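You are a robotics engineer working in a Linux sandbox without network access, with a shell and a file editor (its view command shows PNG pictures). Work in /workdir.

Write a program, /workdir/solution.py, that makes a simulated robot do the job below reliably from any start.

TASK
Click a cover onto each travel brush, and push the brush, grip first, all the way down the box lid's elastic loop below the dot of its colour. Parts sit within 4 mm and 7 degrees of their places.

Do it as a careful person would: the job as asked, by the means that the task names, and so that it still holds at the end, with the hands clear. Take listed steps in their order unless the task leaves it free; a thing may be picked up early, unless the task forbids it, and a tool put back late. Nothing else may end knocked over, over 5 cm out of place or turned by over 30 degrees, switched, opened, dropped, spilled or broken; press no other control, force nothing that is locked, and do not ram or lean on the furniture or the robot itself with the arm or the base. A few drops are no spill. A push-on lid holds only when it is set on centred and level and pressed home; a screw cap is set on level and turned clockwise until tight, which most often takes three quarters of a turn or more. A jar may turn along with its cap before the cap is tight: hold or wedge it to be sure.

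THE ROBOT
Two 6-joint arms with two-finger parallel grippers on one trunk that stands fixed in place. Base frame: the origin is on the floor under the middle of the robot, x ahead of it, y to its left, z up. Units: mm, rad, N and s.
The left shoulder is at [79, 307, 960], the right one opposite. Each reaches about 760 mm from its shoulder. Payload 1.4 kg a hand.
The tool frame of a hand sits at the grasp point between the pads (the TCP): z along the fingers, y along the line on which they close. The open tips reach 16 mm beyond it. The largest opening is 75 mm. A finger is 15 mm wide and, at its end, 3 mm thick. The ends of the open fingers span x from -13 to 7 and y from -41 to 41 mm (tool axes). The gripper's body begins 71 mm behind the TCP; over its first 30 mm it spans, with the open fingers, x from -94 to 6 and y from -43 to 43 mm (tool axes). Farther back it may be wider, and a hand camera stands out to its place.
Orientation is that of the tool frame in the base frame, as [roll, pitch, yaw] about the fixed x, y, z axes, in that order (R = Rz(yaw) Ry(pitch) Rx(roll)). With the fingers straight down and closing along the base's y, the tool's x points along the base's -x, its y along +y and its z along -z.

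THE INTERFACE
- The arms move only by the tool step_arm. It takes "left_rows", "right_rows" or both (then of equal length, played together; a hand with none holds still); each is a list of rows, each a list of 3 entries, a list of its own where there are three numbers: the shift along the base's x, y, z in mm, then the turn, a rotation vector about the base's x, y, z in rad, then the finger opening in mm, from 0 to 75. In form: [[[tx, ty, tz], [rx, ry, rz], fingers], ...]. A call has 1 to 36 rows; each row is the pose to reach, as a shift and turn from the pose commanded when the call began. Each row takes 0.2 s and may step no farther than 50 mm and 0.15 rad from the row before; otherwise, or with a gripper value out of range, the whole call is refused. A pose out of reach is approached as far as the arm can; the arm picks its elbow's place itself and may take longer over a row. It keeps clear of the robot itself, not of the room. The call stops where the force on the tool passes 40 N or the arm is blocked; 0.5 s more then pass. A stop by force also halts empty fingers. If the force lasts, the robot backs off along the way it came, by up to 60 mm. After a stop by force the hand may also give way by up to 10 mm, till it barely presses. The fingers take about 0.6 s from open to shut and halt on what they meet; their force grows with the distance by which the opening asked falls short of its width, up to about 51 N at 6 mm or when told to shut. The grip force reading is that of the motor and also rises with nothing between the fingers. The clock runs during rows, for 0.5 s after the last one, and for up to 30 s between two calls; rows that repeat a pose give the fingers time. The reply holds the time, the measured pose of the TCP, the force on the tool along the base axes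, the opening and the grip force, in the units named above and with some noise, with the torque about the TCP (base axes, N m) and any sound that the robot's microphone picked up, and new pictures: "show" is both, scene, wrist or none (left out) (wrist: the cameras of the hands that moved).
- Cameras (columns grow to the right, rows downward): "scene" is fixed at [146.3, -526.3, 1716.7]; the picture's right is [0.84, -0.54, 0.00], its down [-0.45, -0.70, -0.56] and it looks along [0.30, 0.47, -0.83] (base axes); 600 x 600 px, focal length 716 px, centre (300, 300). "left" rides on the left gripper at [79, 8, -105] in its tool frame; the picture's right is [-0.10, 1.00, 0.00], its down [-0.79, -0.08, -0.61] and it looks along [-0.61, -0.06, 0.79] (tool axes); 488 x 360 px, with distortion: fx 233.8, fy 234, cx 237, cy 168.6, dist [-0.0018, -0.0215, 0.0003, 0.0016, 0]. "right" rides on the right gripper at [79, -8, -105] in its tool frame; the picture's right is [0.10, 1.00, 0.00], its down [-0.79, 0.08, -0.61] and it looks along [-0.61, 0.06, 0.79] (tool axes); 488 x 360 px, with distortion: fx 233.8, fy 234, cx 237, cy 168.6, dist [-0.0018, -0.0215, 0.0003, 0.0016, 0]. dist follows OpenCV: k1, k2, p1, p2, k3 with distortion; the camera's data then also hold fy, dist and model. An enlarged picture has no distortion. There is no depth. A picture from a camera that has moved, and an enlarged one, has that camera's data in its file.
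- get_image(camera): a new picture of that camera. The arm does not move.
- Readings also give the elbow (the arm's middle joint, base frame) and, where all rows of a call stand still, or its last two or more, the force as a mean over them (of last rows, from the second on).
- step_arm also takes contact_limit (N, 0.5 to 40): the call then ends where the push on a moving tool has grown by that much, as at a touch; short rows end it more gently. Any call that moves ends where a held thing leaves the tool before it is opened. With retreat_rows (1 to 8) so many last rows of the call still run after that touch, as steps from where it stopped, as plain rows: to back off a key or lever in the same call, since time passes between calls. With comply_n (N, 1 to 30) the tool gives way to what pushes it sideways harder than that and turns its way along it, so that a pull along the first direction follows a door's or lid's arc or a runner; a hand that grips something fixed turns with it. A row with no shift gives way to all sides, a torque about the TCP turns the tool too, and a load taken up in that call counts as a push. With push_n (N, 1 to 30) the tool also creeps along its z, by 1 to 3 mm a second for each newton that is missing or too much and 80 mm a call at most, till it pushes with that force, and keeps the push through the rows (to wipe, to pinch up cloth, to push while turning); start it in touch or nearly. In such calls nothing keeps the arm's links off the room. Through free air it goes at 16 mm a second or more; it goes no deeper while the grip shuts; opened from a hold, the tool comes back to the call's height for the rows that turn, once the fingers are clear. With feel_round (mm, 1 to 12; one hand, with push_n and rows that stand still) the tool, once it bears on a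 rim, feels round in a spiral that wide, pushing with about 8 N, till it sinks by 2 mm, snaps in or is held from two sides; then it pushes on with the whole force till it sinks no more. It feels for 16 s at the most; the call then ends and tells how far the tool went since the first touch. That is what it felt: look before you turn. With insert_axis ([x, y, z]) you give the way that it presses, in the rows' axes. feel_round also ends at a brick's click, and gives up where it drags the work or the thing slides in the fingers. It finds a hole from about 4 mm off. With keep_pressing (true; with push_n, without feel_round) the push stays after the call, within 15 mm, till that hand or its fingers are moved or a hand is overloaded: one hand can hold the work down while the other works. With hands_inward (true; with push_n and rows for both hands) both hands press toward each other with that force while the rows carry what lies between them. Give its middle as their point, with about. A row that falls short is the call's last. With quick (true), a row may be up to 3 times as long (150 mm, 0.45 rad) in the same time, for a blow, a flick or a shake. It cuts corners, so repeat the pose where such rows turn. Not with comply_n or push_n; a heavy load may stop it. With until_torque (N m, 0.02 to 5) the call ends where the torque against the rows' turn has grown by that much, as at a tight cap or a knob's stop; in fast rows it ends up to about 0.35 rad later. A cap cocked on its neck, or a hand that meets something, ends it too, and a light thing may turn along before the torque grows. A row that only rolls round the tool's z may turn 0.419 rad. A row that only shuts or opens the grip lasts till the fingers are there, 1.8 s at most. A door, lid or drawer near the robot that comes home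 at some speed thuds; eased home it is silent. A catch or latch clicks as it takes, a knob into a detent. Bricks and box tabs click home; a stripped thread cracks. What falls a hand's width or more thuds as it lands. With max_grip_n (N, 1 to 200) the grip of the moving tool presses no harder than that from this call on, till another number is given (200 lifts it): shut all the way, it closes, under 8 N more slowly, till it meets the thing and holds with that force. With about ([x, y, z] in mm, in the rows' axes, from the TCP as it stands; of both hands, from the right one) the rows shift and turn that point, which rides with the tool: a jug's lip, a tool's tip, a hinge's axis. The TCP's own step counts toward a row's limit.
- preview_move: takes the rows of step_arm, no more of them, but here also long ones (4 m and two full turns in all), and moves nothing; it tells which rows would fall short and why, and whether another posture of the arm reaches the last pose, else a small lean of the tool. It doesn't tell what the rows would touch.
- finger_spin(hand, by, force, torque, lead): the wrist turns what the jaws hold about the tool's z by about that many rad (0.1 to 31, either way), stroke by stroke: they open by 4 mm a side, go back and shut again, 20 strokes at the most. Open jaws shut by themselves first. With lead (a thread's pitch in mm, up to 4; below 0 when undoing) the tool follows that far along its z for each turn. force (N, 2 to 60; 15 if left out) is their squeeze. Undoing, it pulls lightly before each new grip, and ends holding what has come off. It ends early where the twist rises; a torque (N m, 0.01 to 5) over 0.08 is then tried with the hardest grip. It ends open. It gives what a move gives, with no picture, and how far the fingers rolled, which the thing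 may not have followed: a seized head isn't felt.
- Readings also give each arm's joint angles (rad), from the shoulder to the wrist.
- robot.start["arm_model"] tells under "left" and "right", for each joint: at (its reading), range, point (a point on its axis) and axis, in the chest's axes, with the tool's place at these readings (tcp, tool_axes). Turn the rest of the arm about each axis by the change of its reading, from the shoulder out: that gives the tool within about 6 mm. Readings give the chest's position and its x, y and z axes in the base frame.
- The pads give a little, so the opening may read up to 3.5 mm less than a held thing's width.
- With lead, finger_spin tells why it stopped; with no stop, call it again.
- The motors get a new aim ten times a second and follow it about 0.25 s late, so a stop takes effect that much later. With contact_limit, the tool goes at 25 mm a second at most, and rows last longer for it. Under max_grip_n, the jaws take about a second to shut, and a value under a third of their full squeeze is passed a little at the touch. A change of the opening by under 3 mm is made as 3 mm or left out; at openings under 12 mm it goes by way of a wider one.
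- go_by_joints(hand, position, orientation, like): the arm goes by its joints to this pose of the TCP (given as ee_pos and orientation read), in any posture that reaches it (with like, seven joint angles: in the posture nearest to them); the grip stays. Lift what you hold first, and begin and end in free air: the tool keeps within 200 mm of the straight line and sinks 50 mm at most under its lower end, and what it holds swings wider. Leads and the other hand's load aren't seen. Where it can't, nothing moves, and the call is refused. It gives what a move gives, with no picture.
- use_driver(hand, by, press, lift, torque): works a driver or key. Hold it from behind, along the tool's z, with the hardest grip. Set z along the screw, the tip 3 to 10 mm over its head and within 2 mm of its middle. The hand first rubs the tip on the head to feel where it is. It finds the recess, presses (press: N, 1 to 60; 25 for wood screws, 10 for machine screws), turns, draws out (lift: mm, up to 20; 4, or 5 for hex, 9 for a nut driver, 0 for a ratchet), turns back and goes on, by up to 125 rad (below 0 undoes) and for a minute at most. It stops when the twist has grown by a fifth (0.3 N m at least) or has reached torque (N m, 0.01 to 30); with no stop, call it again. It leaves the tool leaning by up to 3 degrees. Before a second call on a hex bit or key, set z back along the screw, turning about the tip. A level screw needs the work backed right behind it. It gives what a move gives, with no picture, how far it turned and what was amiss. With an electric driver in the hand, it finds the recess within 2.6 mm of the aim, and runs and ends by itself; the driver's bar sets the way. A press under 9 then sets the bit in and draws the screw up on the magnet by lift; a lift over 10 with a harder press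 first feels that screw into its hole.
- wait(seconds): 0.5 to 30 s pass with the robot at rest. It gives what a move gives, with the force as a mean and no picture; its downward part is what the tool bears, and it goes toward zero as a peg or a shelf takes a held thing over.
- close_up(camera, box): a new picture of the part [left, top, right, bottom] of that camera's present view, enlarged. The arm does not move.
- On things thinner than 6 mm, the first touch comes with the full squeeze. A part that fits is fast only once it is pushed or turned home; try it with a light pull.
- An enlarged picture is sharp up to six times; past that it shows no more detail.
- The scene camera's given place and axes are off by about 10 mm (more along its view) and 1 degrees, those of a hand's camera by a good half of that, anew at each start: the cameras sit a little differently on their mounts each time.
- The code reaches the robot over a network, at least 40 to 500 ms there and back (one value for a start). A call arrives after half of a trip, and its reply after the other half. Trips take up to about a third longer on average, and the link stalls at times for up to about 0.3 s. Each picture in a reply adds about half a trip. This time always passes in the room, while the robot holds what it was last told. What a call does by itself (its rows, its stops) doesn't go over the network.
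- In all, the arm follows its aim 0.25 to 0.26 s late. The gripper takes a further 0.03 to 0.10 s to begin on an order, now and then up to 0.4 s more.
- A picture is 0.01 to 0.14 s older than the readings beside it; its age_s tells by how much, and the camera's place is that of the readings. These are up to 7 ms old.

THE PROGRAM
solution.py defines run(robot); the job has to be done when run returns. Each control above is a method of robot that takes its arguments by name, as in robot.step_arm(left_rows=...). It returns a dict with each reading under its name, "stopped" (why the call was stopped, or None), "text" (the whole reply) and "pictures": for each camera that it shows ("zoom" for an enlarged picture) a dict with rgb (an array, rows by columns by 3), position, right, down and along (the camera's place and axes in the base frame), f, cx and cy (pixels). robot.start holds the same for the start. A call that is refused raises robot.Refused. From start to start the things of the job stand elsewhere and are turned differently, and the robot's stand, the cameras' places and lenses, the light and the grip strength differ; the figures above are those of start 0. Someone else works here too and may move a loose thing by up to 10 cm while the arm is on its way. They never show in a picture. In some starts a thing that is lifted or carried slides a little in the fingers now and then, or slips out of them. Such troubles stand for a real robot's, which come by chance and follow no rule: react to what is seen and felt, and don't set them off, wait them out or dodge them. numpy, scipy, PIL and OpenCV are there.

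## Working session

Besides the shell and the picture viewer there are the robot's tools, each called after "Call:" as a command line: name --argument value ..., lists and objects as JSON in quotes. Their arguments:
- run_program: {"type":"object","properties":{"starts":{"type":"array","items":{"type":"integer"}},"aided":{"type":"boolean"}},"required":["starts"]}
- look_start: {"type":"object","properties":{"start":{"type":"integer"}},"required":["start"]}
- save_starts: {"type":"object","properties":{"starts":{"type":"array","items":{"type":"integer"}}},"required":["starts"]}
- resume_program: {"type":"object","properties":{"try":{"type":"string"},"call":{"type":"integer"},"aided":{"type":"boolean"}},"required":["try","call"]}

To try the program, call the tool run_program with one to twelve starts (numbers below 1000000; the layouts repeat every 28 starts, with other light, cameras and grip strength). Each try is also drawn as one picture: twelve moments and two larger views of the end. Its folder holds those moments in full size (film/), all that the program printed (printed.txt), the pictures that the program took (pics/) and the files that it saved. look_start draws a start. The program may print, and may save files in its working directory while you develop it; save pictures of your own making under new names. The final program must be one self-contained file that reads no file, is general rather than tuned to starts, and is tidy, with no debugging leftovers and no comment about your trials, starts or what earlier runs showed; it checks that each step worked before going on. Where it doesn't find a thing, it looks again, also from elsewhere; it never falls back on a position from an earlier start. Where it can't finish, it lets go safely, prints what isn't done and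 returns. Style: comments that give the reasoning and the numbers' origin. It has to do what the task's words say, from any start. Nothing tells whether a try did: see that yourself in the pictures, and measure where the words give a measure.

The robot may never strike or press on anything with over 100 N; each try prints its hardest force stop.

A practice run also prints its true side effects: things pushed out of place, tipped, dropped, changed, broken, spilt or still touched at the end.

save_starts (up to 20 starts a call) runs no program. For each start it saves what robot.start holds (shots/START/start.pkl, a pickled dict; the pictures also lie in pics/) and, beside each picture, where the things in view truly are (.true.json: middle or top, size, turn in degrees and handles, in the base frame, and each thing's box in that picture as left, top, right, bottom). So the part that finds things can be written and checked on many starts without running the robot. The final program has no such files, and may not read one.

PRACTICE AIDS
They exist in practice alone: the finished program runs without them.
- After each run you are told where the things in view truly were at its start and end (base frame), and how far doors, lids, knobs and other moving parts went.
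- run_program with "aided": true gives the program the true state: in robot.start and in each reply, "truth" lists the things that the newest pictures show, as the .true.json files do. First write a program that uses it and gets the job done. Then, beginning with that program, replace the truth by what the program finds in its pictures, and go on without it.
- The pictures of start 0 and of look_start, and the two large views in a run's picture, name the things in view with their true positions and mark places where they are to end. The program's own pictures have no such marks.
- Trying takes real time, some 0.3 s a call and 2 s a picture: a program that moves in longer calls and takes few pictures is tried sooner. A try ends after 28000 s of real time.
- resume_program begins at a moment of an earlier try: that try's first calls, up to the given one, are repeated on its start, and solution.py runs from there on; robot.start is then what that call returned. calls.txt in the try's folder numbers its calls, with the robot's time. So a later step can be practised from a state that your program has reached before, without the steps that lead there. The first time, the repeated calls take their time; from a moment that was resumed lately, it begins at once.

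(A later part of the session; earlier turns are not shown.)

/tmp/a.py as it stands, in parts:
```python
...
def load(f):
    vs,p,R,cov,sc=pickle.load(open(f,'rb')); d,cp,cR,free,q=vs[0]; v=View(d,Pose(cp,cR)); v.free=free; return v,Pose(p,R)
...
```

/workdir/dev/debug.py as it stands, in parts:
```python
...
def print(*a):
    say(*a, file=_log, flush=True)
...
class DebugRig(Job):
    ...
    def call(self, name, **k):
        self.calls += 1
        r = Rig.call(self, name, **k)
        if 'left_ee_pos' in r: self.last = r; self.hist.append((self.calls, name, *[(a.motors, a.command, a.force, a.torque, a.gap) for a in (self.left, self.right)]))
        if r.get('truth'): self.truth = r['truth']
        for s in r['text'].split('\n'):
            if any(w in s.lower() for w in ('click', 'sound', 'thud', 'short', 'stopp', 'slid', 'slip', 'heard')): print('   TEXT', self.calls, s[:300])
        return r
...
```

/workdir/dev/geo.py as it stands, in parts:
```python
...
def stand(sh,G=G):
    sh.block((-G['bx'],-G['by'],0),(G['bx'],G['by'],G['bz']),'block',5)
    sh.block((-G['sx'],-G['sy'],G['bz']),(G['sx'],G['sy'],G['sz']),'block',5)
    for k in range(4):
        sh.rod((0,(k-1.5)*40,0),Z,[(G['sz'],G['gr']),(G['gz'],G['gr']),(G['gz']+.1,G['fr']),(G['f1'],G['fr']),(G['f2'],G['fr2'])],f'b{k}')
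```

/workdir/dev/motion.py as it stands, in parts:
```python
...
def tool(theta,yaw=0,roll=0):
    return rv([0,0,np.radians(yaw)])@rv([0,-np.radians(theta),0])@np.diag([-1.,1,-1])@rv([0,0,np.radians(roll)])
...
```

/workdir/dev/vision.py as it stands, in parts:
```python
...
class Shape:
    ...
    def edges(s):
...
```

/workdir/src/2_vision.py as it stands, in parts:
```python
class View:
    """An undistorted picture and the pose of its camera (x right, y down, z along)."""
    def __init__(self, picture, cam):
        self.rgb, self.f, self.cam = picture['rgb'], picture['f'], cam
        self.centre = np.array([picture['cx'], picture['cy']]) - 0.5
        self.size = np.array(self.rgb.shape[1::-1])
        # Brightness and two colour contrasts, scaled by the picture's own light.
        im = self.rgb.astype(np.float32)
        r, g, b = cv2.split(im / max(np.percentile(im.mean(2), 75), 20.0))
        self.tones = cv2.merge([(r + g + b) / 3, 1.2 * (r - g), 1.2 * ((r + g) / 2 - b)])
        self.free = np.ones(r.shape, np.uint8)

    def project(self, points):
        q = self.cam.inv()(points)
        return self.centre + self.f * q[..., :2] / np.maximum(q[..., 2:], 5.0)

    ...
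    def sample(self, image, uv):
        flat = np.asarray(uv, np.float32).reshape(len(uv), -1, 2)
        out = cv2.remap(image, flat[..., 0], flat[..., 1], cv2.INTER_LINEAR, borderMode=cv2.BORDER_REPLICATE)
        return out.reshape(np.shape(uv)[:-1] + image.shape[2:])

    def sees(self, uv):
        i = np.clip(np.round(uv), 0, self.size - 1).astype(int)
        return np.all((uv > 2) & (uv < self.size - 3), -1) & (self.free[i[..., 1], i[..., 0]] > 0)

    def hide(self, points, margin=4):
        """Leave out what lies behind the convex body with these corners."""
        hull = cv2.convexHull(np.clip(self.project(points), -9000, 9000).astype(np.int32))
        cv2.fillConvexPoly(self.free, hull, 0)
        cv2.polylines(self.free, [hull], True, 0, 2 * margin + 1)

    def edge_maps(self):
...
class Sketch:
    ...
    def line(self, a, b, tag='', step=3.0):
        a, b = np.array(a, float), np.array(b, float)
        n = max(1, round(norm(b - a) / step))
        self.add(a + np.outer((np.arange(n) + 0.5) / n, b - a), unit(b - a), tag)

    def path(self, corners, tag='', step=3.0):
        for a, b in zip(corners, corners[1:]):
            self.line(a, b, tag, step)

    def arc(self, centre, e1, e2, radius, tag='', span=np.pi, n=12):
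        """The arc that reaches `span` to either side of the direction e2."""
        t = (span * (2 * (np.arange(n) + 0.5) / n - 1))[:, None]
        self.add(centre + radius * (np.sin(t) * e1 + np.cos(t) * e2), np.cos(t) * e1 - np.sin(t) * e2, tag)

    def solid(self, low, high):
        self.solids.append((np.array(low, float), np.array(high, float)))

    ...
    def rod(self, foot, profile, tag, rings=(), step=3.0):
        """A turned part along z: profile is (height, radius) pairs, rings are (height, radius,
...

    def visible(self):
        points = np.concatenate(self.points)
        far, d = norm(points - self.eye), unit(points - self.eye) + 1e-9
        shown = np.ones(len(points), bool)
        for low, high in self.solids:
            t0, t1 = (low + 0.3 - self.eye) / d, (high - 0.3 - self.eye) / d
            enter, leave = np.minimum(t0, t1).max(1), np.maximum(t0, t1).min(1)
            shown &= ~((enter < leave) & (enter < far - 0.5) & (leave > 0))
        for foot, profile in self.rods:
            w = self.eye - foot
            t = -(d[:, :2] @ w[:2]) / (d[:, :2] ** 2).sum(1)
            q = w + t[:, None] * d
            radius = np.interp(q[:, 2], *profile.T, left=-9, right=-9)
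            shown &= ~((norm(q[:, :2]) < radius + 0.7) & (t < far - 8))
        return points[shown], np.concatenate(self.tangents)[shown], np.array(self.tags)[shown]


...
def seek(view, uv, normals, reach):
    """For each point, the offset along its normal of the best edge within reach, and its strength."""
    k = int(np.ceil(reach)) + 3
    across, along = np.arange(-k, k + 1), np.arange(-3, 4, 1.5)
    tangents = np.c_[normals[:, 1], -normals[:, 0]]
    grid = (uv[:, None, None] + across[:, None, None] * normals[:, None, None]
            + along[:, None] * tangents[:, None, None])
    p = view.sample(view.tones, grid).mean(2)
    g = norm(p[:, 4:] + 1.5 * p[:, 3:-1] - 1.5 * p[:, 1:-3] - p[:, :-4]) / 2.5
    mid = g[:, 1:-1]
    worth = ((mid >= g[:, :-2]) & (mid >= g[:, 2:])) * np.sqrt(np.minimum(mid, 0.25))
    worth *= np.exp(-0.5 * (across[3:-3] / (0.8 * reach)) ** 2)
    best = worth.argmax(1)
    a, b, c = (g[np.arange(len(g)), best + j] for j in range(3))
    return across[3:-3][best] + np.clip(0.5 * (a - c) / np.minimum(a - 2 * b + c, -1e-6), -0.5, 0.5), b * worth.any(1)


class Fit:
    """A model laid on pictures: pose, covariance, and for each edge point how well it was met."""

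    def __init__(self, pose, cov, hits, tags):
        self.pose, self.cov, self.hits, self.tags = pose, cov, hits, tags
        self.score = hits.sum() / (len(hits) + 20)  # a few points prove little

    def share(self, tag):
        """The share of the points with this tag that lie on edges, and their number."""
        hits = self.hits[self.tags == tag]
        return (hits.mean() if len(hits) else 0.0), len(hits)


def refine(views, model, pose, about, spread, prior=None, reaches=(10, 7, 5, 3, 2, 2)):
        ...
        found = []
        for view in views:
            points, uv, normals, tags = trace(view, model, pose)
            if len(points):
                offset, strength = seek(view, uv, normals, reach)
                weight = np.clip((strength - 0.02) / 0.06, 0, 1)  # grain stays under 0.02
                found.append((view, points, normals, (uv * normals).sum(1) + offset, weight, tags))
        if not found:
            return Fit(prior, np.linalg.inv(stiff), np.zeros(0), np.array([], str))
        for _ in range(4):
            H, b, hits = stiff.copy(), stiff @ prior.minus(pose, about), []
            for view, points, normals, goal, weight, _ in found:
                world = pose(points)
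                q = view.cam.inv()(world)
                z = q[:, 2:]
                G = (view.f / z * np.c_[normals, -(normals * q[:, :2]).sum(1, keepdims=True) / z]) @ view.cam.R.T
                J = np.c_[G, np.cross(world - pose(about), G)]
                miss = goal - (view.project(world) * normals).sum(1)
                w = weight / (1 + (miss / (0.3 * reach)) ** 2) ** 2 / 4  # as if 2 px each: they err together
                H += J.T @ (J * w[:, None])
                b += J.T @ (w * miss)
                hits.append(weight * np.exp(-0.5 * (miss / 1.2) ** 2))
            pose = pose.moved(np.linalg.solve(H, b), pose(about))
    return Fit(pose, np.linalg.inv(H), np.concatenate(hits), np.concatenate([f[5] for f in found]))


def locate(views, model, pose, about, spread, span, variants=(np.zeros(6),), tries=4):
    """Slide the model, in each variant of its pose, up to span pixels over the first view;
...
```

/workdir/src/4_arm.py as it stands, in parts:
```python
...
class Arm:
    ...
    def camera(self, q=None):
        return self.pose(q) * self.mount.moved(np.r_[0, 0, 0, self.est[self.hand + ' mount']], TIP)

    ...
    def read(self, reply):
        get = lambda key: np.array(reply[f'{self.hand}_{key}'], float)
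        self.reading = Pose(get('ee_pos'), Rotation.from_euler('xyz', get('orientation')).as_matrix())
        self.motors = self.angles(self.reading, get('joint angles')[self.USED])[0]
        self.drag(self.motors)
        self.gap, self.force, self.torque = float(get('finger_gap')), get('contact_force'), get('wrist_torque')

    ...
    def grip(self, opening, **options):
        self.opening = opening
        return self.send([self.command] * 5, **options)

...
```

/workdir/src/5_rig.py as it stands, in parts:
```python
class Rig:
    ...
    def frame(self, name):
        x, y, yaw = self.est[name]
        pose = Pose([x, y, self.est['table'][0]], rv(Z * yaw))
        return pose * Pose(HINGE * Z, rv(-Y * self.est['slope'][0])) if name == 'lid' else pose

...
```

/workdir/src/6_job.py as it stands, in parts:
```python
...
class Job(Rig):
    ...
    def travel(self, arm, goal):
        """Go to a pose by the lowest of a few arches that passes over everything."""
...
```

View /workdir/start0/pics/000_scene.png

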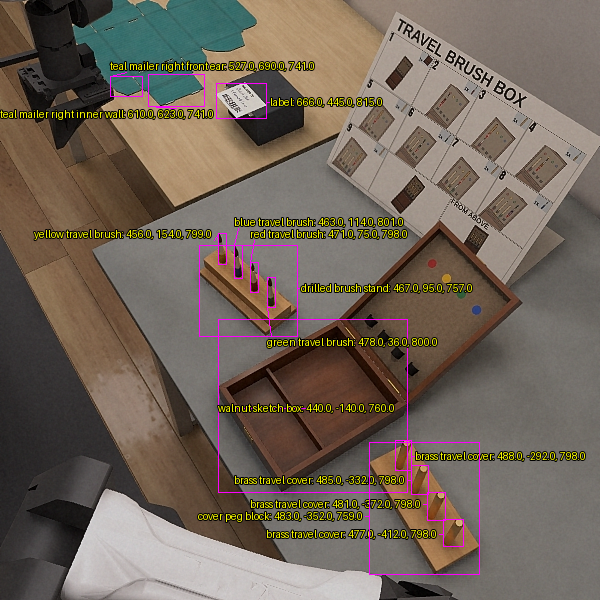

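```bash
cd /workdir && grep -h TEXT runs/*/log.txt | grep -v "heard: snap" | sed 's/TEXT [0-9]*//' | cut -c1-260 | sort | uniq -c | sort -rn | head -12; cat runs/017_start0/printed.txt | head -12 | cut -c1-300; sed -n 1,75p runs/016_start5/log.txt | cut -c1-170
```

```text
      3     right hand out of reach, approached as far as the arm can: row 1 (row 1: the arm would meet the robot's body; short by 8.0 mm and 0.017 rad)
      3     heard: thud
      2     right hand out of reach, approached as far as the arm can: row 1 (row 1: the arm would meet the robot's body; short by 9.0 mm and 0.017 rad)
      1     right hand out of reach, approached as far as the arm can: row 5 (row 5: the arm would meet the robot's body; short by 4.0 mm and 0.0 rad)
      1     right hand out of reach, approached as far as the arm can: row 33 (row 33: joint 4 at its end (1 is at the shoulder); short by 10.0 mm and 0.035 rad)
      1     right hand out of reach, approached as far as the arm can: row 2 (row 2: the arm would meet the robot's body; short by 6.0 mm and 0.0 rad)
      1     right hand out of reach, approached as far as the arm can: row 1 (row 1: the arm would meet the robot's body; short by 6.0 mm and 0.017 rad)
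      1     right hand out of reach, approached as far as the arm can: row 1 (row 1: the arm would meet the robot's body; short by 26.0 mm and 0.087 rad)
      1     right hand out of reach, approached as far as the arm can: row 1 (row 1: the arm would meet the robot's body; short by 14.0 mm and 0.035 rad)
      1     right hand out of reach, approached as far as the arm can: row 1 (row 1: the arm would meet the robot's body; short by 10.0 mm and 0.0 rad)
      1     right hand out of reach, approached as far as the arm can: row 1 (row 1: joint 4 at its end (1 is at the shoulder); short by 5.0 mm and 0.017 rad)
before centre [-3.   1.  -5.4  0.8 -1.5 -4.2] band [ 9.4 18.5 16.  15.6 19.9 14.2]
every row is in reach
clock: 38.8|left_ee_pos: [266.0, 382.6, 1013.8]|left_orientation: [3.14, 0.119, -2.971]|left_contact_force: [4.0, -0.4, 2.5]|left_wrist_torque: [0.05, 0.06, 0.06]|left_finger_gap: 74.9|left_gripper_fo 0.8999999999999986 moved [-0.84 -0.51  0.12 -3.33  2.9   4.09]
after centre [-3.9 -2.2 -1.   0.3 -1.1 -3.5] band [ 8.8 16.5 13.5 19.6 20.9 14.6]
   [001 c2] fingers score 0.84 n 112 at [ 4.56  2.03 -2.73] sd [0.14 0.1  0.24]
   [002 c4] fingers score 0.80 n 112 at [0.08 0.   0.2 ] sd [0.09 0.06 0.11]
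   [003 c6] fingers score 0.81 n 112 at [3.75 6.35 3.86] sd [0.16 0.1  0.3 ]
   [004 c8] fingers score 0.73 n 112 at [0.11 0.08 0.13] sd [0.11 0.07 0.18]
== find c9 t11.4 stand {'stand': ['brush', 'brush', 'brush', 'brush'], 'pegs': ['cover', 'cover', 'cover', 'cover']}
   wood [[352.0, 216.0, -0.1], [440.0, -232.0, 0.0], [504.0, 524.0, 0.31], [272.0, -40.0, 0.1]]
   [006 c12] stand score 0.79 n 363 at [358.03 215.54 737.92] sd [0.3  0.16 0.84]
      miss [ 6.11  0.81 -2.1 ] [-2.07  0.06 -3.81]
== find c13 t17.8 pegs {'stand': ['brush', 'brush', 'brush', 'brush'], 'pegs': ['cover', 'cover', 'cover', 'cover']}
   wood [[412.0, -228.0, -0.31], [764.0, 520.0, -0.84], [280.0, 12.0, 0.0], [592.0, 148.0, -0.84]]
   [008 c16] pegs score 0.92 n 311 at [ 415.16 -226.79  738.69] sd [0.49 0.2  0.87]
      miss [3.83 0.21 0.16] [1.63 1.09 0.08]
== find c16 t19.8 lid {'stand': ['brush', 'brush', 'brush', 'brush'], 'pegs': ['cover', 'cover', 'cover', 'cover']}
   wood [[464.0, 4.0, 0.0], [652.0, 0.0, 0.0], [556.0, -216.0, 0.0], [280.0, 28.0, -0.31]]
   [010 c19] lid score 0.89 n 275 at [454.51   2.04 779.91] sd [0.92 0.21 0.94]
      miss [-9.2  -5.41 -0.49] [ 0.51  0.46 -2.38]
== read_dots c19 t24.4 {'stand': ['brush', 'brush', 'brush', 'brush'], 'pegs': ['cover', 'cover', 'cover', 'cover']}
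   [011 c21] lid score 0.86 n 264 at [452.66   8.46 779.3 ] sd [0.31 0.21 0.45]
      miss [-1.38  6.56 -0.43] [0.93 0.15 0.39]
== fetch_cover c22 t29.0 {'stand': ['brush', 'brush', 'brush', 'brush'], 'pegs': ['cover', 'cover', 'cover', 'cover']}
   [012 c24] pegs score 0.92 n 280 at [ 415.75 -237.52  737.48] sd [0.27 0.12 0.24]
      miss [-4.07 -1.2  -2.24] [-0.17  0.27 -0.3 ]
   [013 c26] pegs score 0.92 n 297 at [ 420.02 -236.77  740.74] sd [0.22 0.11 0.17]
      miss [-0.3  -0.41 -0.28] [-0.25 -0.05 -0.28]
   [014 c27] cover score 0.86 n 128 at [ 435.28 -178.41  758.25] sd [0.47 0.12 0.18] moved [-0.3   0.08 -0.39  0.01 -0.39  0.  ]
   [015 c35] cover score 0.79 n 76 at [ 433.15 -179.56  866.41] sd [0.93 0.19 0.29] moved [ 0.17  0.09  0.99  0.29 -0.05  0.  ]
   c35 seat [-0.77  0.39  4.37] 54.9
== set_cover c35 t53.5 right {'stand': ['brush', 'brush', 'brush', 'brush'], 'pegs': ['cover', 'cover', 'cover', None]}
   [016 c37] stand score 0.58 n 107 at [364.77 223.83 740.07] sd [2.78 4.08 2.53]
      miss [ 7.56 -8.49 -1.38] [ 1.32  0.24 -3.25]
   [017 c38] cover score 0.77 n 73 at [310.66 206.66 871.63] sd [0.39 0.87 0.31] moved [ 0.19 -0.17 -0.02  0.06  0.15 -0.  ]
   c38 seat [-0.05  0.28  5.11] 55.1
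   [018 c40] cover score 0.77 n 74 at [362.2  271.18 857.9 ] sd [0.4  0.85 0.29] moved [ 0.08 -0.09 -0.02  0.09  0.14 -0.  ]
   c40 seat [-0.1   0.28  5.18] 55.2
   [019 c41] brush score 0.44 n 38 at [370.05 286.06 752.55] sd [0.52 1.3  0.81] moved [-0.14  0.09 -0.42  0.16  0.01 -0.  ]
   c52 down 100 [0.15 0.43 0.61] [-3.6 -5.7 -0.7]
   c55 down 88 [0.86 1.67 3.63] [-3.  -5.4 -1.3]
   c58 down 76 [-0.32 -0.79 -1.67] [-2.4 -4.6 -0.5]
   c61 down 64 [1.4  2.38 3.65] [-2.5 -4.   0. ]
== take_cover c64 t104.4 {'stand': ['brush', 'brush', 'brush', 'covered'], 'pegs': ['cover', 'cover', 'cover', None]}
   [020 c66] stand score 0.84 n 349 at [355.89 229.96 740.49] sd [0.23 0.17 0.51]
      miss [-2.24  2.24 -0.49] [0.56 0.24 0.06]
   [021 c68] stand score 0.82 n 345 at [355.19 227.8  741.71] sd [0.2  0.17 0.45]
      miss [-0.44  0.27  0.58] [0.11 0.09 0.08]
   [022 c69] covered score 0.83 n 158 at [366.95 286.12 755.39] sd [0.63 0.18 0.84] moved [-0.18 -0.18  1.06 -0.09 -0.28 -0.  ]
== click c72 t115.2 3 {'stand': ['brush', 'brush', 'brush', 'brush'], 'pegs': ['cover', 'cover', 'cover', None]}
   c73 press 8 [ 0.3 -0.1  5.1] [-1.    0.05 -0.5 ]
   TEXT 74 heard: snap
   c74 press 14 [ 1.7  0.5 11.4] [-1.22  0.07 -2.36]
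   [023 c80] covered score 0.83 n 145 at [363.65 286.01 871.91] sd [1.18 0.19 0.72] moved [ 0.31  0.12  0.23  0.   -0.15 -0.  ]
   [024 c81] covered score 0.83 n 145 at [363.52 286.   871.98] sd [0.98 0.18 0.6 ] moved [ 0.16  0.08  0.3   0.01 -0.16 -0.  ]
   c81 seat [-0.81  0.11  4.98] 19.8
== hand_over c81 t129.4 {'stand': ['brush', 'brush', 'brush', None], 'pegs': ['cover', 'cover', 'cover', None]}
   [025 c83] covered score 0.80 n 145 at [304.68 -55.82 945.39] sd [0.61 0.84 0.49] moved [-0.17  0.04  0.05 -0.1  -0.11 -0.  ]
   c83 seat [-0.57 -0.03  5.15] 19.7
   c83 hue 41.23598849885352 [-136.03  131.22   47.35    1.77] 2
   [026 c85] covered score 0.86 n 141 at [309.87 -59.37 943.33] sd [0.62 0.96 1.09] moved [ 1.36 -5.82 -1.31 -0.45 -0.28  0.  ]
   [027 c87] covered score 0.86 n 138 at [310.36 -59.33 943.07] sd [0.43 0.75 0.75] moved [ 0.3  -0.33  0.07 -0.04 -0.12  0.  ]
   [028 c91] covered score 0.85 n 136 at [310.92 -59.74 943.32] sd [0.29 0.51 0.45] moved [-0.11 -0.79  0.14  0.1   0.08 -0.  ]
== push_in c95 t156.8 {'stand': ['brush', 'brush', 'brush', None], 'pegs': ['cover', 'cover', 'cover', None]}
   [029 c96] covered score 0.80 n 86 at [309.79 -59.36 943.73] sd [0.31 0.59 0.58] moved [-0.2   0.19  0.11  0.19  0.3  -0.  ]
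   c96 seat [-0.11  0.38  8.34] 90.3
   c96 hue 40.79968443885078 [-136.03  131.22   47.35    1.77] 2
   [030 c98] lid score 0.87 n 198 at [445.7   10.62 781.97] sd [0.23 0.32 0.24]
      miss [-1.37 -0.01  0.34] [-0.02  0.17 -0.17]
   [031 c100] covered score 0.71 n 85 at [474.44  26.19 824.77] sd [0.81 0.22 0.89] moved [-0.31 -0.16  0.58  0.11  0.7  -0.  ]
   c100 seat [-0.56  0.33  8.03] 91.0
   [032 c101] lid score 0.86 n 169 at [447.53  10.88 781.58] sd [0.21 0.37 0.22]
      miss [ 0.39 -0.07  0.4 ] [ 0.02 -0.07 -0.12]
   [033 c108] covered score 0.70 n 85 at [487.75  28.33 804.49] sd [0.82 0.23 0.87] moved [-0.17 -0.2   0.    0.07  0.55 -0.  ]
   c108 seat [0.05 0.2  7.85] 91.6
   [034 c109] lid score 0.84 n 146 at [446.59  11.05 781.1 ] sd [0.18 0.33 0.18]
      miss [-0.54  0.1  -0.2 ] [-0.05  0.02 -0.09]
   c114 mouth [44.12  1.11 -6.17] -6.017693870853264 [2.5 3.7 1.6]
   c115 push 36 [35.75  1.13 -5.58] [ 5.52  4.19 -3.58]
```

```bash
cd /workdir && cp -r src src_ctx3 && cat > src/1_base.py <<'EOF'
"""Clicks a cover onto each travel brush and stows the brush in the lid's loop of its colour.

For each brush the right hand draws a cover off its peg and drops it over a brush. The left hand
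takes the cover by its top, clicks it home and lifts it; the brush comes along only if it has
clicked. The right hand then takes the brush over from the side, the only grip in which it can be
laid flat on the lid, and slides it down through the loop to the lid's wall.

The fits leave about 1 mm of room, while the readings of the arms err by several mm and degrees.
So each fine move is aimed by the camera of the hand that makes it: an edge model of the thing is
laid on an enlarged picture, and the hand closes in on what it sees.

Lengths are in mm, forces in N; angles are in rad, but tilts, slants and headings in degrees.
"""
import itertools

import cv2
import numpy as np
from scipy.spatial.transform import Rotation

X, Y, Z = np.eye(3)
rad = np.radians


class Trouble(Exception):
    """A step did not come out as it should."""


# ---------------------------------------------------------------- Geometry

def rv(v):
    """Rotation matrix of a rotation vector."""
    return cv2.Rodrigues(np.array(v, float))[0]


def norm(v):
    return np.linalg.norm(v, axis=-1)


def unit(v):
    v = np.asarray(v, float)
    return v / (norm(v)[..., None] + 1e-12)


def grid(xs, ys, zs):
    return np.array(list(itertools.product(xs, ys, zs)), float)


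class Pose:
    """A frame: calling it maps points out of the frame, * chains frames, + shifts it."""

    def __init__(self, p=(0, 0, 0), R=None):
        self.p = np.array(p, float)
        self.R = np.eye(3) if R is None else np.array(R, float)

    def __call__(self, points):
        return np.asarray(points, float) @ self.R.T + self.p

    def __mul__(self, other):
        return Pose(self(other.p), self.R @ other.R)

    def __add__(self, shift):
        return Pose(self.p + shift, self.R)

    def inv(self):
        return Pose(-self.R.T @ self.p, self.R.T)

    def back(self, distance):
        """Drawn back along its own z."""
        return self + -distance * self.R[:, 2]

    def moved(self, d, centre):
        """Turned by d[3:] about centre, then shifted by d[:3]."""
        R = rv(d[3:])
        return Pose(centre + d[:3] + R @ (self.p - centre), R @ self.R)

    def minus(self, other, about=(0, 0, 0)):
        """Shift of the point `about`, and turn, that lead from the other frame to this one."""
        return np.r_[self(about) - other(about), Rotation.from_matrix(self.R @ other.R.T).as_rotvec()]

    def toward(self, other, share):
        return self.moved(other.minus(self) * share, self.p)


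def ahead(heading):
    return rv(Z * rad(heading)) @ X


def aimed(tilt, heading=0.0):
    """Tool axes with the fingers tilted forward from straight down."""
    return rv(Z * rad(heading)) @ rv(-Y * rad(tilt)) @ np.diag([-1.0, 1.0, -1.0])


def along(point, axis, facing):
    """The frame at this point with z along the axis and x as near to `facing` as may be."""
    y = unit(np.cross(axis, facing))
    return Pose(point, np.c_[np.cross(y, axis), y, axis])


def spread_in(R, deviations):
    """Covariance of a pose from six deviations along and about the axes R."""
    B = np.kron(np.eye(2), R)
    return B @ np.diag(np.square(deviations)) @ B.T


EOF
python3 - <<'EOF'
import re
s=open('/workdir/src/2_vision.py').read()
s='# ---------------------------------------------------------------- Laying edge models on pictures\n\n'+s
s=s.replace("""        self.free = np.ones(r.shape, np.uint8)
""","""        self.free = np.ones(r.shape, np.uint8)  # 0 where the robot is in the way
""")
s=s.replace("""        hull = cv2.convexHull(np.clip(self.project(points), -9000, 9000).astype(np.int32))
        cv2.fillConvexPoly(self.free, hull, 0)
        cv2.polylines(self.free, [hull], True, 0, 2 * margin + 1)
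""","""        depth = self.cam.inv()(points)[:, 2] - 10  # cut off where it reaches behind the lens
        cuts = [a + (b - a) * da / (da - db) for a, da in zip(points, depth) for b, db in zip(points, depth)
                if da > 0 > db]
        if depth.max() > 0:
            hull = cv2.convexHull(self.project([*points[depth > 0], *cuts]).astype(np.int32))
            cv2.fillConvexPoly(self.free, hull, 0)
            cv2.polylines(self.free, [hull], True, 0, 2 * margin + 1)

    def colour(self, points):
        \"\"\"The median colour at those of these points that are in view, or None.\"\"\"
        uv = self.project(points)
        uv = uv[self.sees(uv)]
        return np.median(self.sample(self.rgb, uv).astype(float), 0) if len(uv) > len(points) / 3 else None
""")
s=s.replace("""    across, along = np.arange(-k, k + 1), np.arange(-3, 4, 1.5)
    tangents = np.c_[normals[:, 1], -normals[:, 0]]
    grid = (uv[:, None, None] + across[:, None, None] * normals[:, None, None]
            + along[:, None] * tangents[:, None, None])
    p = view.sample(view.tones, grid).mean(2)
""","""    across, lengthwise = np.arange(-k, k + 1), np.arange(-3, 4, 1.5)
    tangents = np.c_[normals[:, 1], -normals[:, 0]]
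    patch = (uv[:, None, None] + across[:, None, None] * normals[:, None, None]
             + lengthwise[:, None] * tangents[:, None, None])
    p = view.sample(view.tones, patch).mean(2)  # the mean along the edge takes out the grain
""")
s=s.replace("""    return across[3:-3][best] + np.clip(0.5 * (a - c) / np.minimum(a - 2 * b + c, -1e-6), -0.5, 0.5), b * worth.any(1)
""","""    vertex = np.clip(0.5 * (a - c) / np.minimum(a - 2 * b + c, -1e-6), -0.5, 0.5)
    return across[3:-3][best] + vertex, b * worth.any(1)
""")
s=s.replace('''    """A model laid on pictures: pose, covariance, and for each edge point how well it was met."""

    def __init__(self, pose, cov, hits, tags):
        self.pose, self.cov, self.hits, self.tags = pose, cov, hits, tags
        self.score = hits.sum() / (len(hits) + 20)  # a few points prove little

    def share(self, tag):
        """The share of the points with this tag that lie on edges, and their number."""
        hits = self.hits[self.tags == tag]
        return (hits.mean() if len(hits) else 0.0), len(hits)
''','''    """A model laid on pictures: pose, covariance, and for each edge point how well it was met.
    A model in its right place scores 0.7 to 0.9, one in a wrong place under 0.5."""

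    def __init__(self, view, pose, cov, hits, tags):
        self.view, self.pose, self.cov, self.hits, self.tags = view, pose, cov, hits, tags
        self.score = hits.sum() / (len(hits) + 20)  # a few points prove little

    def share(self, tag):
        """The share of the points with this tag that lie on edges."""
        hits = self.hits[self.tags == tag]
        return hits.sum() / (len(hits) + 2)
''')
s=s.replace("return Fit(prior, np","return Fit(views[0], prior, np").replace("return Fit(pose, np","return Fit(views[0], pose, np")
s=s.replace("""    def visible(self):
""","""    def visible(self):
        \"\"\"The points that no solid and no rod of the sketch hides from the eye.\"\"\"
""")
open('/workdir/src/2_vision.py','w').write(s)
EOF
cat > src/3_things.py <<'EOF'
# ---------------------------------------------------------------- The things
# All sizes were measured in enlarged pictures, against the hand's known travel.
# Stand and peg block have their origin on the table, z up and their row of four along y.
# The lid has x from the hinge to the dots, y to the left and z out of its open face.
# A part has z along its axis and its origin where the cover's mouth meets the brush's grip.

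PITCH, LOOP_PITCH = 40.0, 34.0
RADIUS, COVER, GRIP = 5.85, 80.0, 44.0
MOUTH = {'pegs': 18.0, 'stand': 56.0}  # height of a seated cover's mouth over the table
TOP = {'pegs': 17.2, 'stand': 34.0}  # height of the block
HINGE = 40.0  # its height over the table
FLOOR, WALL = -13.4, 8.1  # the lid's lining (z) and the inside of its lower wall (x)
LOOP_END, LOOP_MOUTH, DOT = 28.0, 42.1, 164.5  # along the lid's x
COVER_PROFILE = [(0, RADIUS), (76.5, RADIUS), (COVER, 4.0)]
GRIP_PROFILE = [(-GRIP, 3.6), (-35.8, RADIUS), (0, RADIUS)]
ENDS = {'cover': (0.0, COVER), 'covered': (-GRIP, COVER), 'brush': (-GRIP, 54.0)}
TIP = np.array([0.0, 0.0, 13.2])  # the end of the pads in the tool frame
PLATFORM = (-400, -450, 0), (165, 450, 868)  # the robot's own stand, two corners


def place(k, pitch=PITCH):
    return Y * (k - 1.5) * pitch


def axis_points(kind, n=2):
    return np.outer(np.linspace(*ENDS[kind], n), Z)


def brush_profile(size):
    """The brushes differ in their tufts; size runs from 0 to 3."""
    neck, tuft = 2.4 + 0.3 * size, 20 + 2 * size
    hair = [(28 + h * tuft, r * neck) for h, r in ((0, 1), (0.22, 1.14), (0.45, 0.93), (1, 0.03))]
    return GRIP_PROFILE + [(0.1, 4.6), (6, 4.6), (8, 4.0), (12, 4.0)] + hair


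def cut(profile, low):
    """The profile from this height up."""
    h, r = np.array(profile).T
    return [(x, np.interp(x, h, r)) for x in [max(low, h[0]), *h[1:][h[1:] > low]]]


def draw_fingers(sketch, gap):
    for k in (-1, 1):
        y = k * gap / 2
        sketch.path([(6, y, 13.2), (-4.75, y, 13.2), (-19.2, y, -2.8)], step=1)
        sketch.line((6, y + k * 3.36, 11.7), (6, y + k * 6.42, -5.8), step=1)
        sketch.line((6, y + k * 0.8, 14), (6, y + k * 2.2, 14), step=0.3)


def draw_lid(sketch):
    half, near, far, rim = 88.0, -0.6, 218.6, 8.7
    sketch.path([(near, -half, 0), (far, -half, 0), (far, half, 0), (near, half, 0)], 'rim', 8)
    x0, x1, y = near + rim, far - rim, half - rim
    sketch.path([(x0, -y, 0), (x1, -y, 0), (x1, y, 0), (x0, y, 0), (x0, -y, 0)], 'rim', 8)
    sketch.solid((near, -half, -24), (x0, half, 0))
    sketch.solid((near, -half, -24), (far, -y, 0))
    sketch.solid((near, y, -24), (far, half, 0))
    for k in range(4):
        at = place(k, LOOP_PITCH)
        sketch.arc(at + [DOT, 0, FLOOR], X, Y, 6.35, 'dot', n=16)
        at = at - 9.5 * Z
        sketch.arc(at + LOOP_MOUTH * X, Y, Z, 8.5, 'loop', 0.38 * np.pi, 8)
        sketch.arc(at + LOOP_END * X, Y, Z, 8.2, 'loop', 0.3 * np.pi, 6)
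        side = unit(np.cross(X, sketch.eye - at))
        for s in (-8.2, 8.2):
            sketch.line(at + 29 * X + s * side, at + 38 * X + s * side, 'loop', 2.5)


def draw_part(sketch, kind, low=-GRIP, size=1.5, at=np.zeros(3), step=1.5):
    """A cover, a brush or a covered brush, as far as it shows above the height `low`."""
    if kind == 'brush':
        sketch.rod(at, cut(brush_profile(size), low), 'brush', step=step)
        return
    mouth = [(0, RADIUS, -1)] if kind == 'cover' else []
    sketch.rod(at, COVER_PROFILE, 'cover', mouth + [(COVER, 4.0, 1)], step)
    if kind == 'covered':
        sketch.rod(at, cut(GRIP_PROFILE, low), 'grip', [(-GRIP, 3.6, -1)] if low <= -GRIP else [], step)
        side = unit(np.cross(Z, sketch.eye - at))
        sketch.arc(at, side, np.cross(side, Z), RADIUS, 'seam', 0.3 * np.pi, round(15 / step))


def draw_block(sketch, name, holds, sizes):
    """The peg block or the stand, with what stands on it."""
    if name == 'pegs':
        sketch.block(34.8, 84.7, 0, TOP[name])
    else:
        sketch.block(34.9, 85.1, 0, 11.4)
        sketch.block(21.9, 85.0, 11.4, TOP[name])
    for k, kind in enumerate(holds):
        if kind:
            draw_part(sketch, kind, TOP[name] - MOUTH[name], sizes[k], place(k) + MOUTH[name] * Z, 3.0)
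        elif name == 'stand':
            sketch.arc(place(k) + TOP[name] * Z, X, Y, 6.5, 'hole')


def boxes(name, holds):
    """Boxes, each by two corners in the thing's frame, that hold the thing and what is in it."""
    if name == 'tray':  # its frame lies on the table under the hinge
        ends = [((x, -88, 0), (x + 9, 88, HINGE)) for x in (-220, -148.5, -9)]
        return ends + [((-220, y, 0), (0, y + 9, HINGE)) for y in (-88, 79)] + [((-220, -88, 0), (0, 88, 6))]
    if name == 'lid':
        rim = [((x, -88, -24), (x + 9, 88, 0)) for x in (-1, 210)] + [((0, y, -24), (219, y + 9, 0)) for y in (-88, 79)]
        rows = [(LOOP_END, LOOP_MOUTH, 8.2, k) for k in range(4)]
        rows += [(WALL, WALL + GRIP + COVER, RADIUS, k) for k in range(4) if holds[k]]
        return rim + [((0, -88, -24), (219, 88, FLOOR))] + [
            (place(k, LOOP_PITCH) + [x0, -r, FLOOR], place(k, LOOP_PITCH) + [x1, r, -1]) for x0, x1, r, k in rows]
    block = [((-35, -85, 0), (35, 85, TOP[name] if name == 'pegs' else 11.4)), ((-22, -85, 0), (22, 85, TOP[name]))]
    bare = 39.0 if name == 'pegs' else 0.0  # an empty peg's top
    return block + [(place(k) + [-5.5, -5.5, 0], place(k) + [5.5, 5.5, MOUTH[name] + ENDS[kind][1] if kind else bare])
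                    for k, kind in enumerate(holds)]


def distance_to(points, corners):
    """The least distance from the points to any of the boxes, below zero inside one."""
    low, high = np.moveaxis(np.array(corners, float), 1, 0)
    out = np.maximum(low - points[:, None], points[:, None] - high)
    return (norm(np.maximum(out, 0)) + np.minimum(out.max(-1), 0)).min()


# Cross sections of a finger: z, x of its back edge, thickness. Its front edge runs straight at x = 6.5.
FINGER = np.array([(14.2, -5, 3.4), (-6, -23, 6.7), (-25, -55, 17), (-44, -75, 27), (-64, -90, 27)])


def finger_section(z, y, side):
    back, thick = (np.interp(-z, -FINGER[:, 0], FINGER[:, i]) for i in (1, 2))
    return grid(np.linspace(6.5, back, 2 + int(-back / 12)), (side * y, side * (y + thick)), [z])


def hand_bodies(gap):
    """Convex bodies that hold the hand, in its tool frame."""
    return [grid((-94, 7), (-75, 75), (-62, -100))] + [
        np.r_[finger_section(z0, gap / 2, side), finger_section(z1, gap / 2, side)]
        for side in (-1, 1) for z0, z1 in zip(FINGER[:, 0], FINGER[1:, 0])]


def hand_points(gap, camera):
    """Points over the hand, no farther apart than a part is thick, and round its camera."""
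    fingers = [finger_section(z, gap / 2, side) for side in (-1, 1) for z in np.linspace(14.2, -64, 11)]
    body = grid(np.linspace(-94, 6, 6), np.linspace(-45, 45, 7), (-71, -110))
    stick = grid(np.linspace(6, camera[0], 6), (-10, 10), [-105])
    return np.concatenate(fingers + [body, stick, camera + grid(*[(-16, 0, 16)] * 3)])


EOF
python3 -c "
import glob
exec(''.join(open(f).read() for f in sorted(glob.glob('/workdir/src/[1-3]*.py'))))
print(len(hand_points(28,np.array([79,8,-105.]))), cut(brush_profile(1),-22), cut(GRIP_PROFILE,-44))"
```

```text
371 [(-22, np.float64(5.85)), (np.float64(0.0), np.float64(5.85)), (np.float64(0.1), np.float64(4.6)), (np.float64(6.0), np.float64(4.6)), (np.float64(8.0), np.float64(4.0)), (np.float64(12.0), np.float64(4.0)), (np.float64(28.0), np.float64(2.6999999999999997)), (np.float64(32.84), np.float64(3.0779999999999994)), (np.float64(37.9), np.float64(2.5109999999999997)), (np.float64(50.0), np.float64(0.08099999999999999))] [(-44, np.float64(3.6)), (np.float64(-35.8), np.float64(5.85)), (np.float64(0.0), np.float64(5.85))]
```

```bash
cd /workdir && cat > src/4_arm.py <<'EOF'
# ---------------------------------------------------------------- The arms

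class Estimate:
    """One Kalman filter for all that is only roughly known: how each arm's readings err and
    where the things stand. Each sight of a thing from a hand improves both."""

    def __init__(self):
        self.x, self.cov, self.slices = np.zeros(0), np.zeros((0, 0)), {}

    def add(self, name, mean, deviation):
        n = len(self.x)
        self.slices[name] = slice(n, n + len(deviation))
        self.x = np.r_[self.x, np.zeros(len(deviation))]
        self.cov = np.pad(self.cov, (0, len(deviation)))
        self.reset(name, mean, deviation)

    def __getitem__(self, name):
        return self.x[self.slices[name]]

    def reset(self, name, mean, deviation):
        self.fade(name, 0.0, deviation)
        self.x[self.slices[name]] = mean

    def fade(self, name, keep, fresh):
        """Keep this share of a quantity and add a fresh, unknown part."""
        s = self.slices[name]
        self.x[s] *= keep
        self.cov[s] *= keep
        self.cov[:, s] *= keep
        self.cov[s, s] += np.diag(np.square(fresh))

    def slope(self, miss):
        x, at, columns = self.x, miss(), []
        for step in np.eye(len(x)) * 1e-5:
            self.x = x + step
            columns.append((at - miss()) / 1e-5)
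        self.x = x
        return at, np.array(columns).T

    def update(self, miss, noise, limit):
        """miss() gives seen minus expected. A sight more than limit deviations off is left out."""
        x0 = self.x.copy()
        for first in (True, False):
            r, H = self.slope(miss)
            r = r + H @ (self.x - x0)
            S = np.linalg.inv(H @ self.cov @ H.T + noise)
            if first and r @ S @ r > limit ** 2:
                return False
            gain = self.cov @ H.T @ S
            self.x = x0 + gain @ r
        keep = np.eye(len(x0)) - gain @ H
        self.cov = keep @ self.cov @ keep.T + gain @ noise @ gain.T
        return True


class Arm:
    """One arm. Poses given to it and by it are true ones, as far as the filter knows them;
    q are the angles of its links, on the scale of the readings."""
    USED = [0, 1, 3, 4, 5, 6]  # of the seven readings, the third belongs to no joint
    # These three were measured by moving each joint to and fro, free and against a load.
    STIFFNESS = np.array([80, 80, 80, 10, 10, 10.0]) * 1000  # N mm / rad
    PLAY = np.array([3.2, 1.15, 0.4, 0.0, 2.2, 0.8]) / 1000  # backlash to either side
    JERK = np.array([1.0, 2.5, 2.5, 1.5, 1.5, 1.5]) / 1000  # scatter of a step from rest
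    WOBBLE = np.r_[[0.8] * 3, [0.004] * 3]  # what offsets and sag leave unexplained of the tool's pose

    def __init__(self, rig, hand):
        self.rig, self.hand, self.est = rig, hand, rig.est
        start = rig.robot.start
        model, chest = start['arm_model'][hand], np.array(start['chest position'])
        self.zero, self.range, points, axes = (np.array(model[key])[self.USED] for key in ('at', 'range', 'point', 'axis'))
        self.points, self.axes = points + chest, unit(axes)
        self.tool = Pose(model['tcp'] + chest, Rotation.from_matrix(np.transpose(model['tool_axes'])).as_matrix())
        self.q = np.array(start[hand + '_joint angles'])[self.USED]
        self.read(start)
        self.command, self.opening, self.seen_from = self.motors, 75, self.reading
        self.extra = np.zeros((2, 6))  # friction beyond the usual, going up and going down
        self.load = self.seat = None  # the kind of part held, and its frame in the tool frame
        picture = start['pictures'][hand]
        axes = Rotation.from_matrix(np.c_[picture['right'], picture['down'], picture['along']]).as_matrix()
        self.mount = self.reading.inv() * Pose(picture['position'], axes)
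        self.lens = picture['f'], np.array([picture['cx'], picture['cy']]), np.array(picture['rgb'].shape[1::-1])
        # Offsets of about 2 degrees in each joint make up the 2 to 6 degrees stated for the tool.
        self.est.add(hand + ' zero', 0, [0.035] * 5 + [0.05])
        self.est.add(hand + ' sag', [0.004, 0.017, 0.005], [0.004, 0.006, 0.005])
        self.est.add(hand + ' mount', 0, [0.005] * 3)
        self.est.add(hand + ' wobble', 0, self.WOBBLE)

    @property
    def other(self):
        return self.rig.left if self is self.rig.right else self.rig.right

    @property
    def empty(self):
        return self.gap < 7  # a part is 11.7 thick, and the pads give by 3.5 at most

    def read(self, reply):
        get = lambda key: np.array(reply[f'{self.hand}_{key}'], float)
        self.reading = Pose(get('ee_pos'), Rotation.from_euler('xyz', get('orientation')).as_matrix())
        self.motors = self.angles(self.reading, get('joint angles')[self.USED])[0]
        self.q = np.clip(self.q, self.motors - self.PLAY, self.motors + self.PLAY)
        self.gap = float(get('finger_gap'))

    def chain(self, q):
        """The tool's pose and Jacobian at these joint angles."""
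        R, t, points, axes = np.eye(3), np.zeros(3), [], []
        for angle, point, axis in zip(q - self.zero, self.points, self.axes):
            points.append(R @ point + t)
            axes.append(R @ axis)
            R = R @ rv(axis * angle)
            t = points[-1] - R @ point
        pose = Pose(t, R) * self.tool
        return pose, np.r_[np.cross(axes, pose.p - points).T, np.transpose(axes)]

    def angles(self, pose, q, margin=0.0):
        """Damped least squares from q; also gives what is missing (mm, with 1 rad as 200 mm)."""
        w = np.array([1, 1, 1, 200, 200, 200.0])
        for _ in range(60):
            at, J = self.chain(q)
            miss, J = pose.minus(at) * w, J * w[:, None]
            step = np.linalg.solve(J.T @ J + 30 * np.eye(6), J.T @ miss)
            last, q = q, np.clip(q + step / max(1, abs(step).max() / 0.4), *(self.range + [margin, -margin]).T)
            if norm(q - last) < 1e-5:
                break
        return q, norm(miss)

    def bias(self, q):
        """True minus read angles: fixed offsets, and sag by the hand's lever (per 500 mm)."""
        levers = self.chain(q)[1][2, 1:4] / 500
        return self.est[self.hand + ' zero'] - np.r_[0, self.est[self.hand + ' sag'] * levers, 0, 0]

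    def wobble(self):
        d = self.est[self.hand + ' wobble']
        return Pose(d[:3], rv(d[3:]))

    def pose(self, q=None):
        q = self.q if q is None else q
        return self.chain(q + self.bias(q))[0] * self.wobble()

    def part(self):
        """The frame of the part that the hand holds."""
        return self.pose() * self.seat

    def camera(self, q=None):
        return self.pose(q) * self.mount.moved(np.r_[0, 0, 0, self.est[self.hand + ' mount']], TIP)

    def solve(self, pose, q=None, margin=0.06):
        """The angles at which the tool truly has this pose, and by how much it falls short."""
        q = self.q if q is None else q
        true, miss = self.angles(pose * self.wobble().inv(), q + self.bias(q), margin)
        return true - self.bias(true - self.bias(true)), miss

    def reaches(self, poses):
        """With room in each joint for friction and for what later sights may correct."""
        return all(self.solve(pose, margin=0.14)[1] < 1 for pose in poses)

    def heading(self, point):
        d = point - self.points[0]
        return np.degrees(np.arctan2(d[1], d[0]))

    def band(self, q):
        """How far each joint trails its command; the shoulder's friction grows with the reach."""
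        radius = norm((self.chain(q)[0].p - self.points[0])[:2])
        return np.array([8, 0.052 * radius, 17, 23, 20, 15]) / 1000 + self.PLAY

    def lead(self, q, sign):
        return sign * (self.band(q) + np.where(sign > 0, self.extra[0], self.extra[1]))

    def learn(self, sign, before):
        """Take in how far the joints that have just moved trail their commands."""
        trailed = np.clip((self.command - self.q) * sign - self.band(self.q), -0.015, 0.015)
        for j in np.nonzero((self.q - before) * sign > 0.002)[0]:
            k = int(sign[j] < 0)
            self.extra[k, j] += 0.4 * (trailed[j] - self.extra[k, j])

    def strain(self, q, force):
        """By how much the command must lie beyond q to press with this force."""
        return self.chain(q)[1][:3].T @ force / self.STIFFNESS

    def send(self, commands, **options):
        """Play joint commands as rows, adding rows to stay well within 50 mm and 0.15 rad a row."""
        path, last = [], self.command
        for q in np.clip(commands, *(self.range + [0.005, -0.005]).T):
            d = self.chain(q)[0].minus(self.chain(last)[0])
            n = int(np.ceil(max(0.1, norm(d[:3]) / 36, norm(d[3:]) / 0.11, abs(q - last).max() / 0.12)))
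            path += [last + (q - last) * (i + 1) / n for i in range(n)]
            last = q
        for i in range(0, len(path), 36):
            begin = self.chain(self.command)[0]
            steps = [self.chain(q)[0].minus(begin) for q in path[i:i + 36]]
            rows = [[d[:3].tolist(), d[3:].tolist(), float(self.opening)] for d in steps]
            reply = self.rig.call('step_arm', **{self.hand + '_rows': rows}, **options)
            self.command = path[i:i + 36][-1]
            if reply['stopped'] or 'out of reach' in reply['text']:
                self.resync(reply)
            if reply['stopped']:
                raise Trouble(f"the {self.hand} arm was stopped: {reply['stopped']}")
        return reply

    def resync(self, reply):
        """Rows count from the robot's own aim, which a stop leaves unknown. Going by joints to
        where the arm already is sets the aim there without moving."""
        self.command = self.motors
        position, orientation, like = (reply[f'{self.hand}_{key}'] for key in ('ee_pos', 'orientation', 'joint angles'))
        try:
            self.rig.call('go_by_joints', hand=self.hand, position=position, orientation=orientation, like=like)
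        except self.rig.robot.Refused:
            pass

    def follow(self, path, **options):
        """Go through joint angles, each joint's command leading by its friction."""
        commands, last, lead, sign, turned = [], self.q, self.command - self.q, np.zeros(6), self.q
        for q in path:
            moving = np.clip(abs(q - last) / 0.004, 0, 1)
            lead = lead * (1 - moving) + moving * self.lead(q, np.sign(q - last))
            turned = np.where(np.sign(q - last) == sign, turned, last)
            commands.append(q + lead)
            sign, last = np.sign(q - last), q
        self.q = np.where(abs(turned - last) > 0.015, turned, self.q)  # the side on which the play ends up
        reply = self.send(commands + commands[-1:] * 2, **options)
        self.learn(sign, turned)
        return reply

    def line(self, goal, step=20.0, **options):
        """Go straight to a pose, by step mm a row."""
        begin, path = self.pose(), [self.q]
        d = goal.minus(begin)
        n = int(np.ceil(max(0.1, norm(d[:3]) / step, norm(d[3:]) / 0.08)))
        for i in range(n):
            q, miss = self.solve(begin.toward(goal, (i + 1) / n), path[-1])
            path.append(q)
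        if miss > 3:
            raise Trouble(f'the {self.hand} arm cannot reach')
        return self.follow(path[1:], **options)

    def swing(self, corners):
        """Go through these joint angles, easing in and out of each leg."""
        path, last = [], self.q
        for q in corners:
            n = int(np.ceil(abs(q - last).max() / 0.07)) + 2
            path += [last + (q - last) * s for s in (1 - np.cos(np.linspace(0, np.pi, n + 1)[1:])) / 2]
            last = q
        return self.follow(path)

    def settle(self, goal, at=(0, 0, 0), loose=(0, 0, 0), mm=0.7, degrees=1.0, rounds=10):
        """Close in on a pose against friction, till the tool point `at` is within mm of its goal.
        Shifts along and turns about the direction `loose` count for a quarter. A joint that starts
        from rest jerks, so each round moves as few joints as will do."""
        goal, last = self.chain(self.solve(goal)[0])[0], np.zeros(6)
        W = np.kron(np.diag([1 / mm, 1 / rad(degrees)]), np.eye(3) - 0.75 * np.outer(loose, loose))
        for _ in range(rounds):
            here, J = self.chain(self.q)
            miss = W @ goal.minus(here, at)
            if max(norm(miss[:3]), norm(miss[3:])) < 1:
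                return
            J[:3] += np.cross(J[3:].T, here.R @ np.array(at, float)).T
            J = W @ J
            price, choices = 0.15 * (norm(J.T) * self.JERK) ** 2 + 0.01, []
            for bits in range(1, 64):
                on, step = (bits >> np.arange(6) & 1) > 0, np.zeros(6)
                step[on] = np.linalg.lstsq(J[:, on], miss, rcond=None)[0]
                choices.append((norm(J @ step - miss) ** 2 + price @ on, bits, step))
            step = min(choices)[2]
            sign, before = np.sign(step), self.q
            anew = self.q + step + self.lead(self.q, sign) - 0.003 * sign  # rather short than past
            onward = self.command + sign * np.maximum(abs(step), 0.0015)
            self.send([np.where(sign == 0, (self.q + self.command) / 2, np.where(sign == last, onward, anew))] * 3)
            self.learn(sign, before)
            last = sign

    def grip(self, opening):
        self.opening = opening
        return self.send([self.command] * 5)

    def look(self, points=None, margin=20, mask=True):
        """An undistorted picture, enlarged to these points with a margin (mm) round them."""
        f, centre, size = self.lens
        corner, extent = np.zeros(2), size
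        if points is not None:
            q = self.camera().inv()(points)
            depth = np.maximum(q[:, 2:], 30)
            low, high = (np.clip(centre + pick(f * (q[:, :2] + m) / depth, 0), 0, size)
                         for pick, m in ((np.min, -margin), (np.max, margin)))
            extent = size * np.clip(((high - low) / size).max(), 1 / 6, 1)  # sharp up to six times
            corner = np.clip((low + high - extent) / 2, 0, size - extent)
        reply = self.rig.call('close_up', camera=self.hand, box=np.r_[corner, corner + extent].tolist())
        view = View(reply['pictures']['zoom'], self.camera())
        if mask:
            view.hide(grid(*np.transpose(PLATFORM)))
            for arm in (self, self.other):
                for body in hand_bodies(arm.gap):
                    view.hide(arm.pose()(body), 4 if arm is self else 6)
        return view

    def calibrate(self):
        """Find where the camera truly sits, from the open fingertips in its picture."""
        model = lambda sketch: draw_fingers(sketch, self.gap)
        depths = [np.r_[self.mount.R[:, 2] * d, 0, 0, 0] for d in range(-20, 21, 5)]
        tips = [np.array([[6, y, 13.2], [-15, y, 2]]) for y in (-self.gap / 2, self.gap / 2)]
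        for groups, margin, span in (([np.concatenate(tips)], 25, 60), (tips, 8, 10)):
            views = [self.look(self.pose()(points), margin, mask=False) for points in groups]
            for view in views:
                view.cam = self.mount
            fit = locate(views, model, Pose(), TIP, [10] * 3 + [0.008] * 3, span, depths, 8)
            if fit.score < 0.6:
                return False
            self.mount = fit.pose.inv() * self.mount
        return True


EOF
```

```text
(no output)
```

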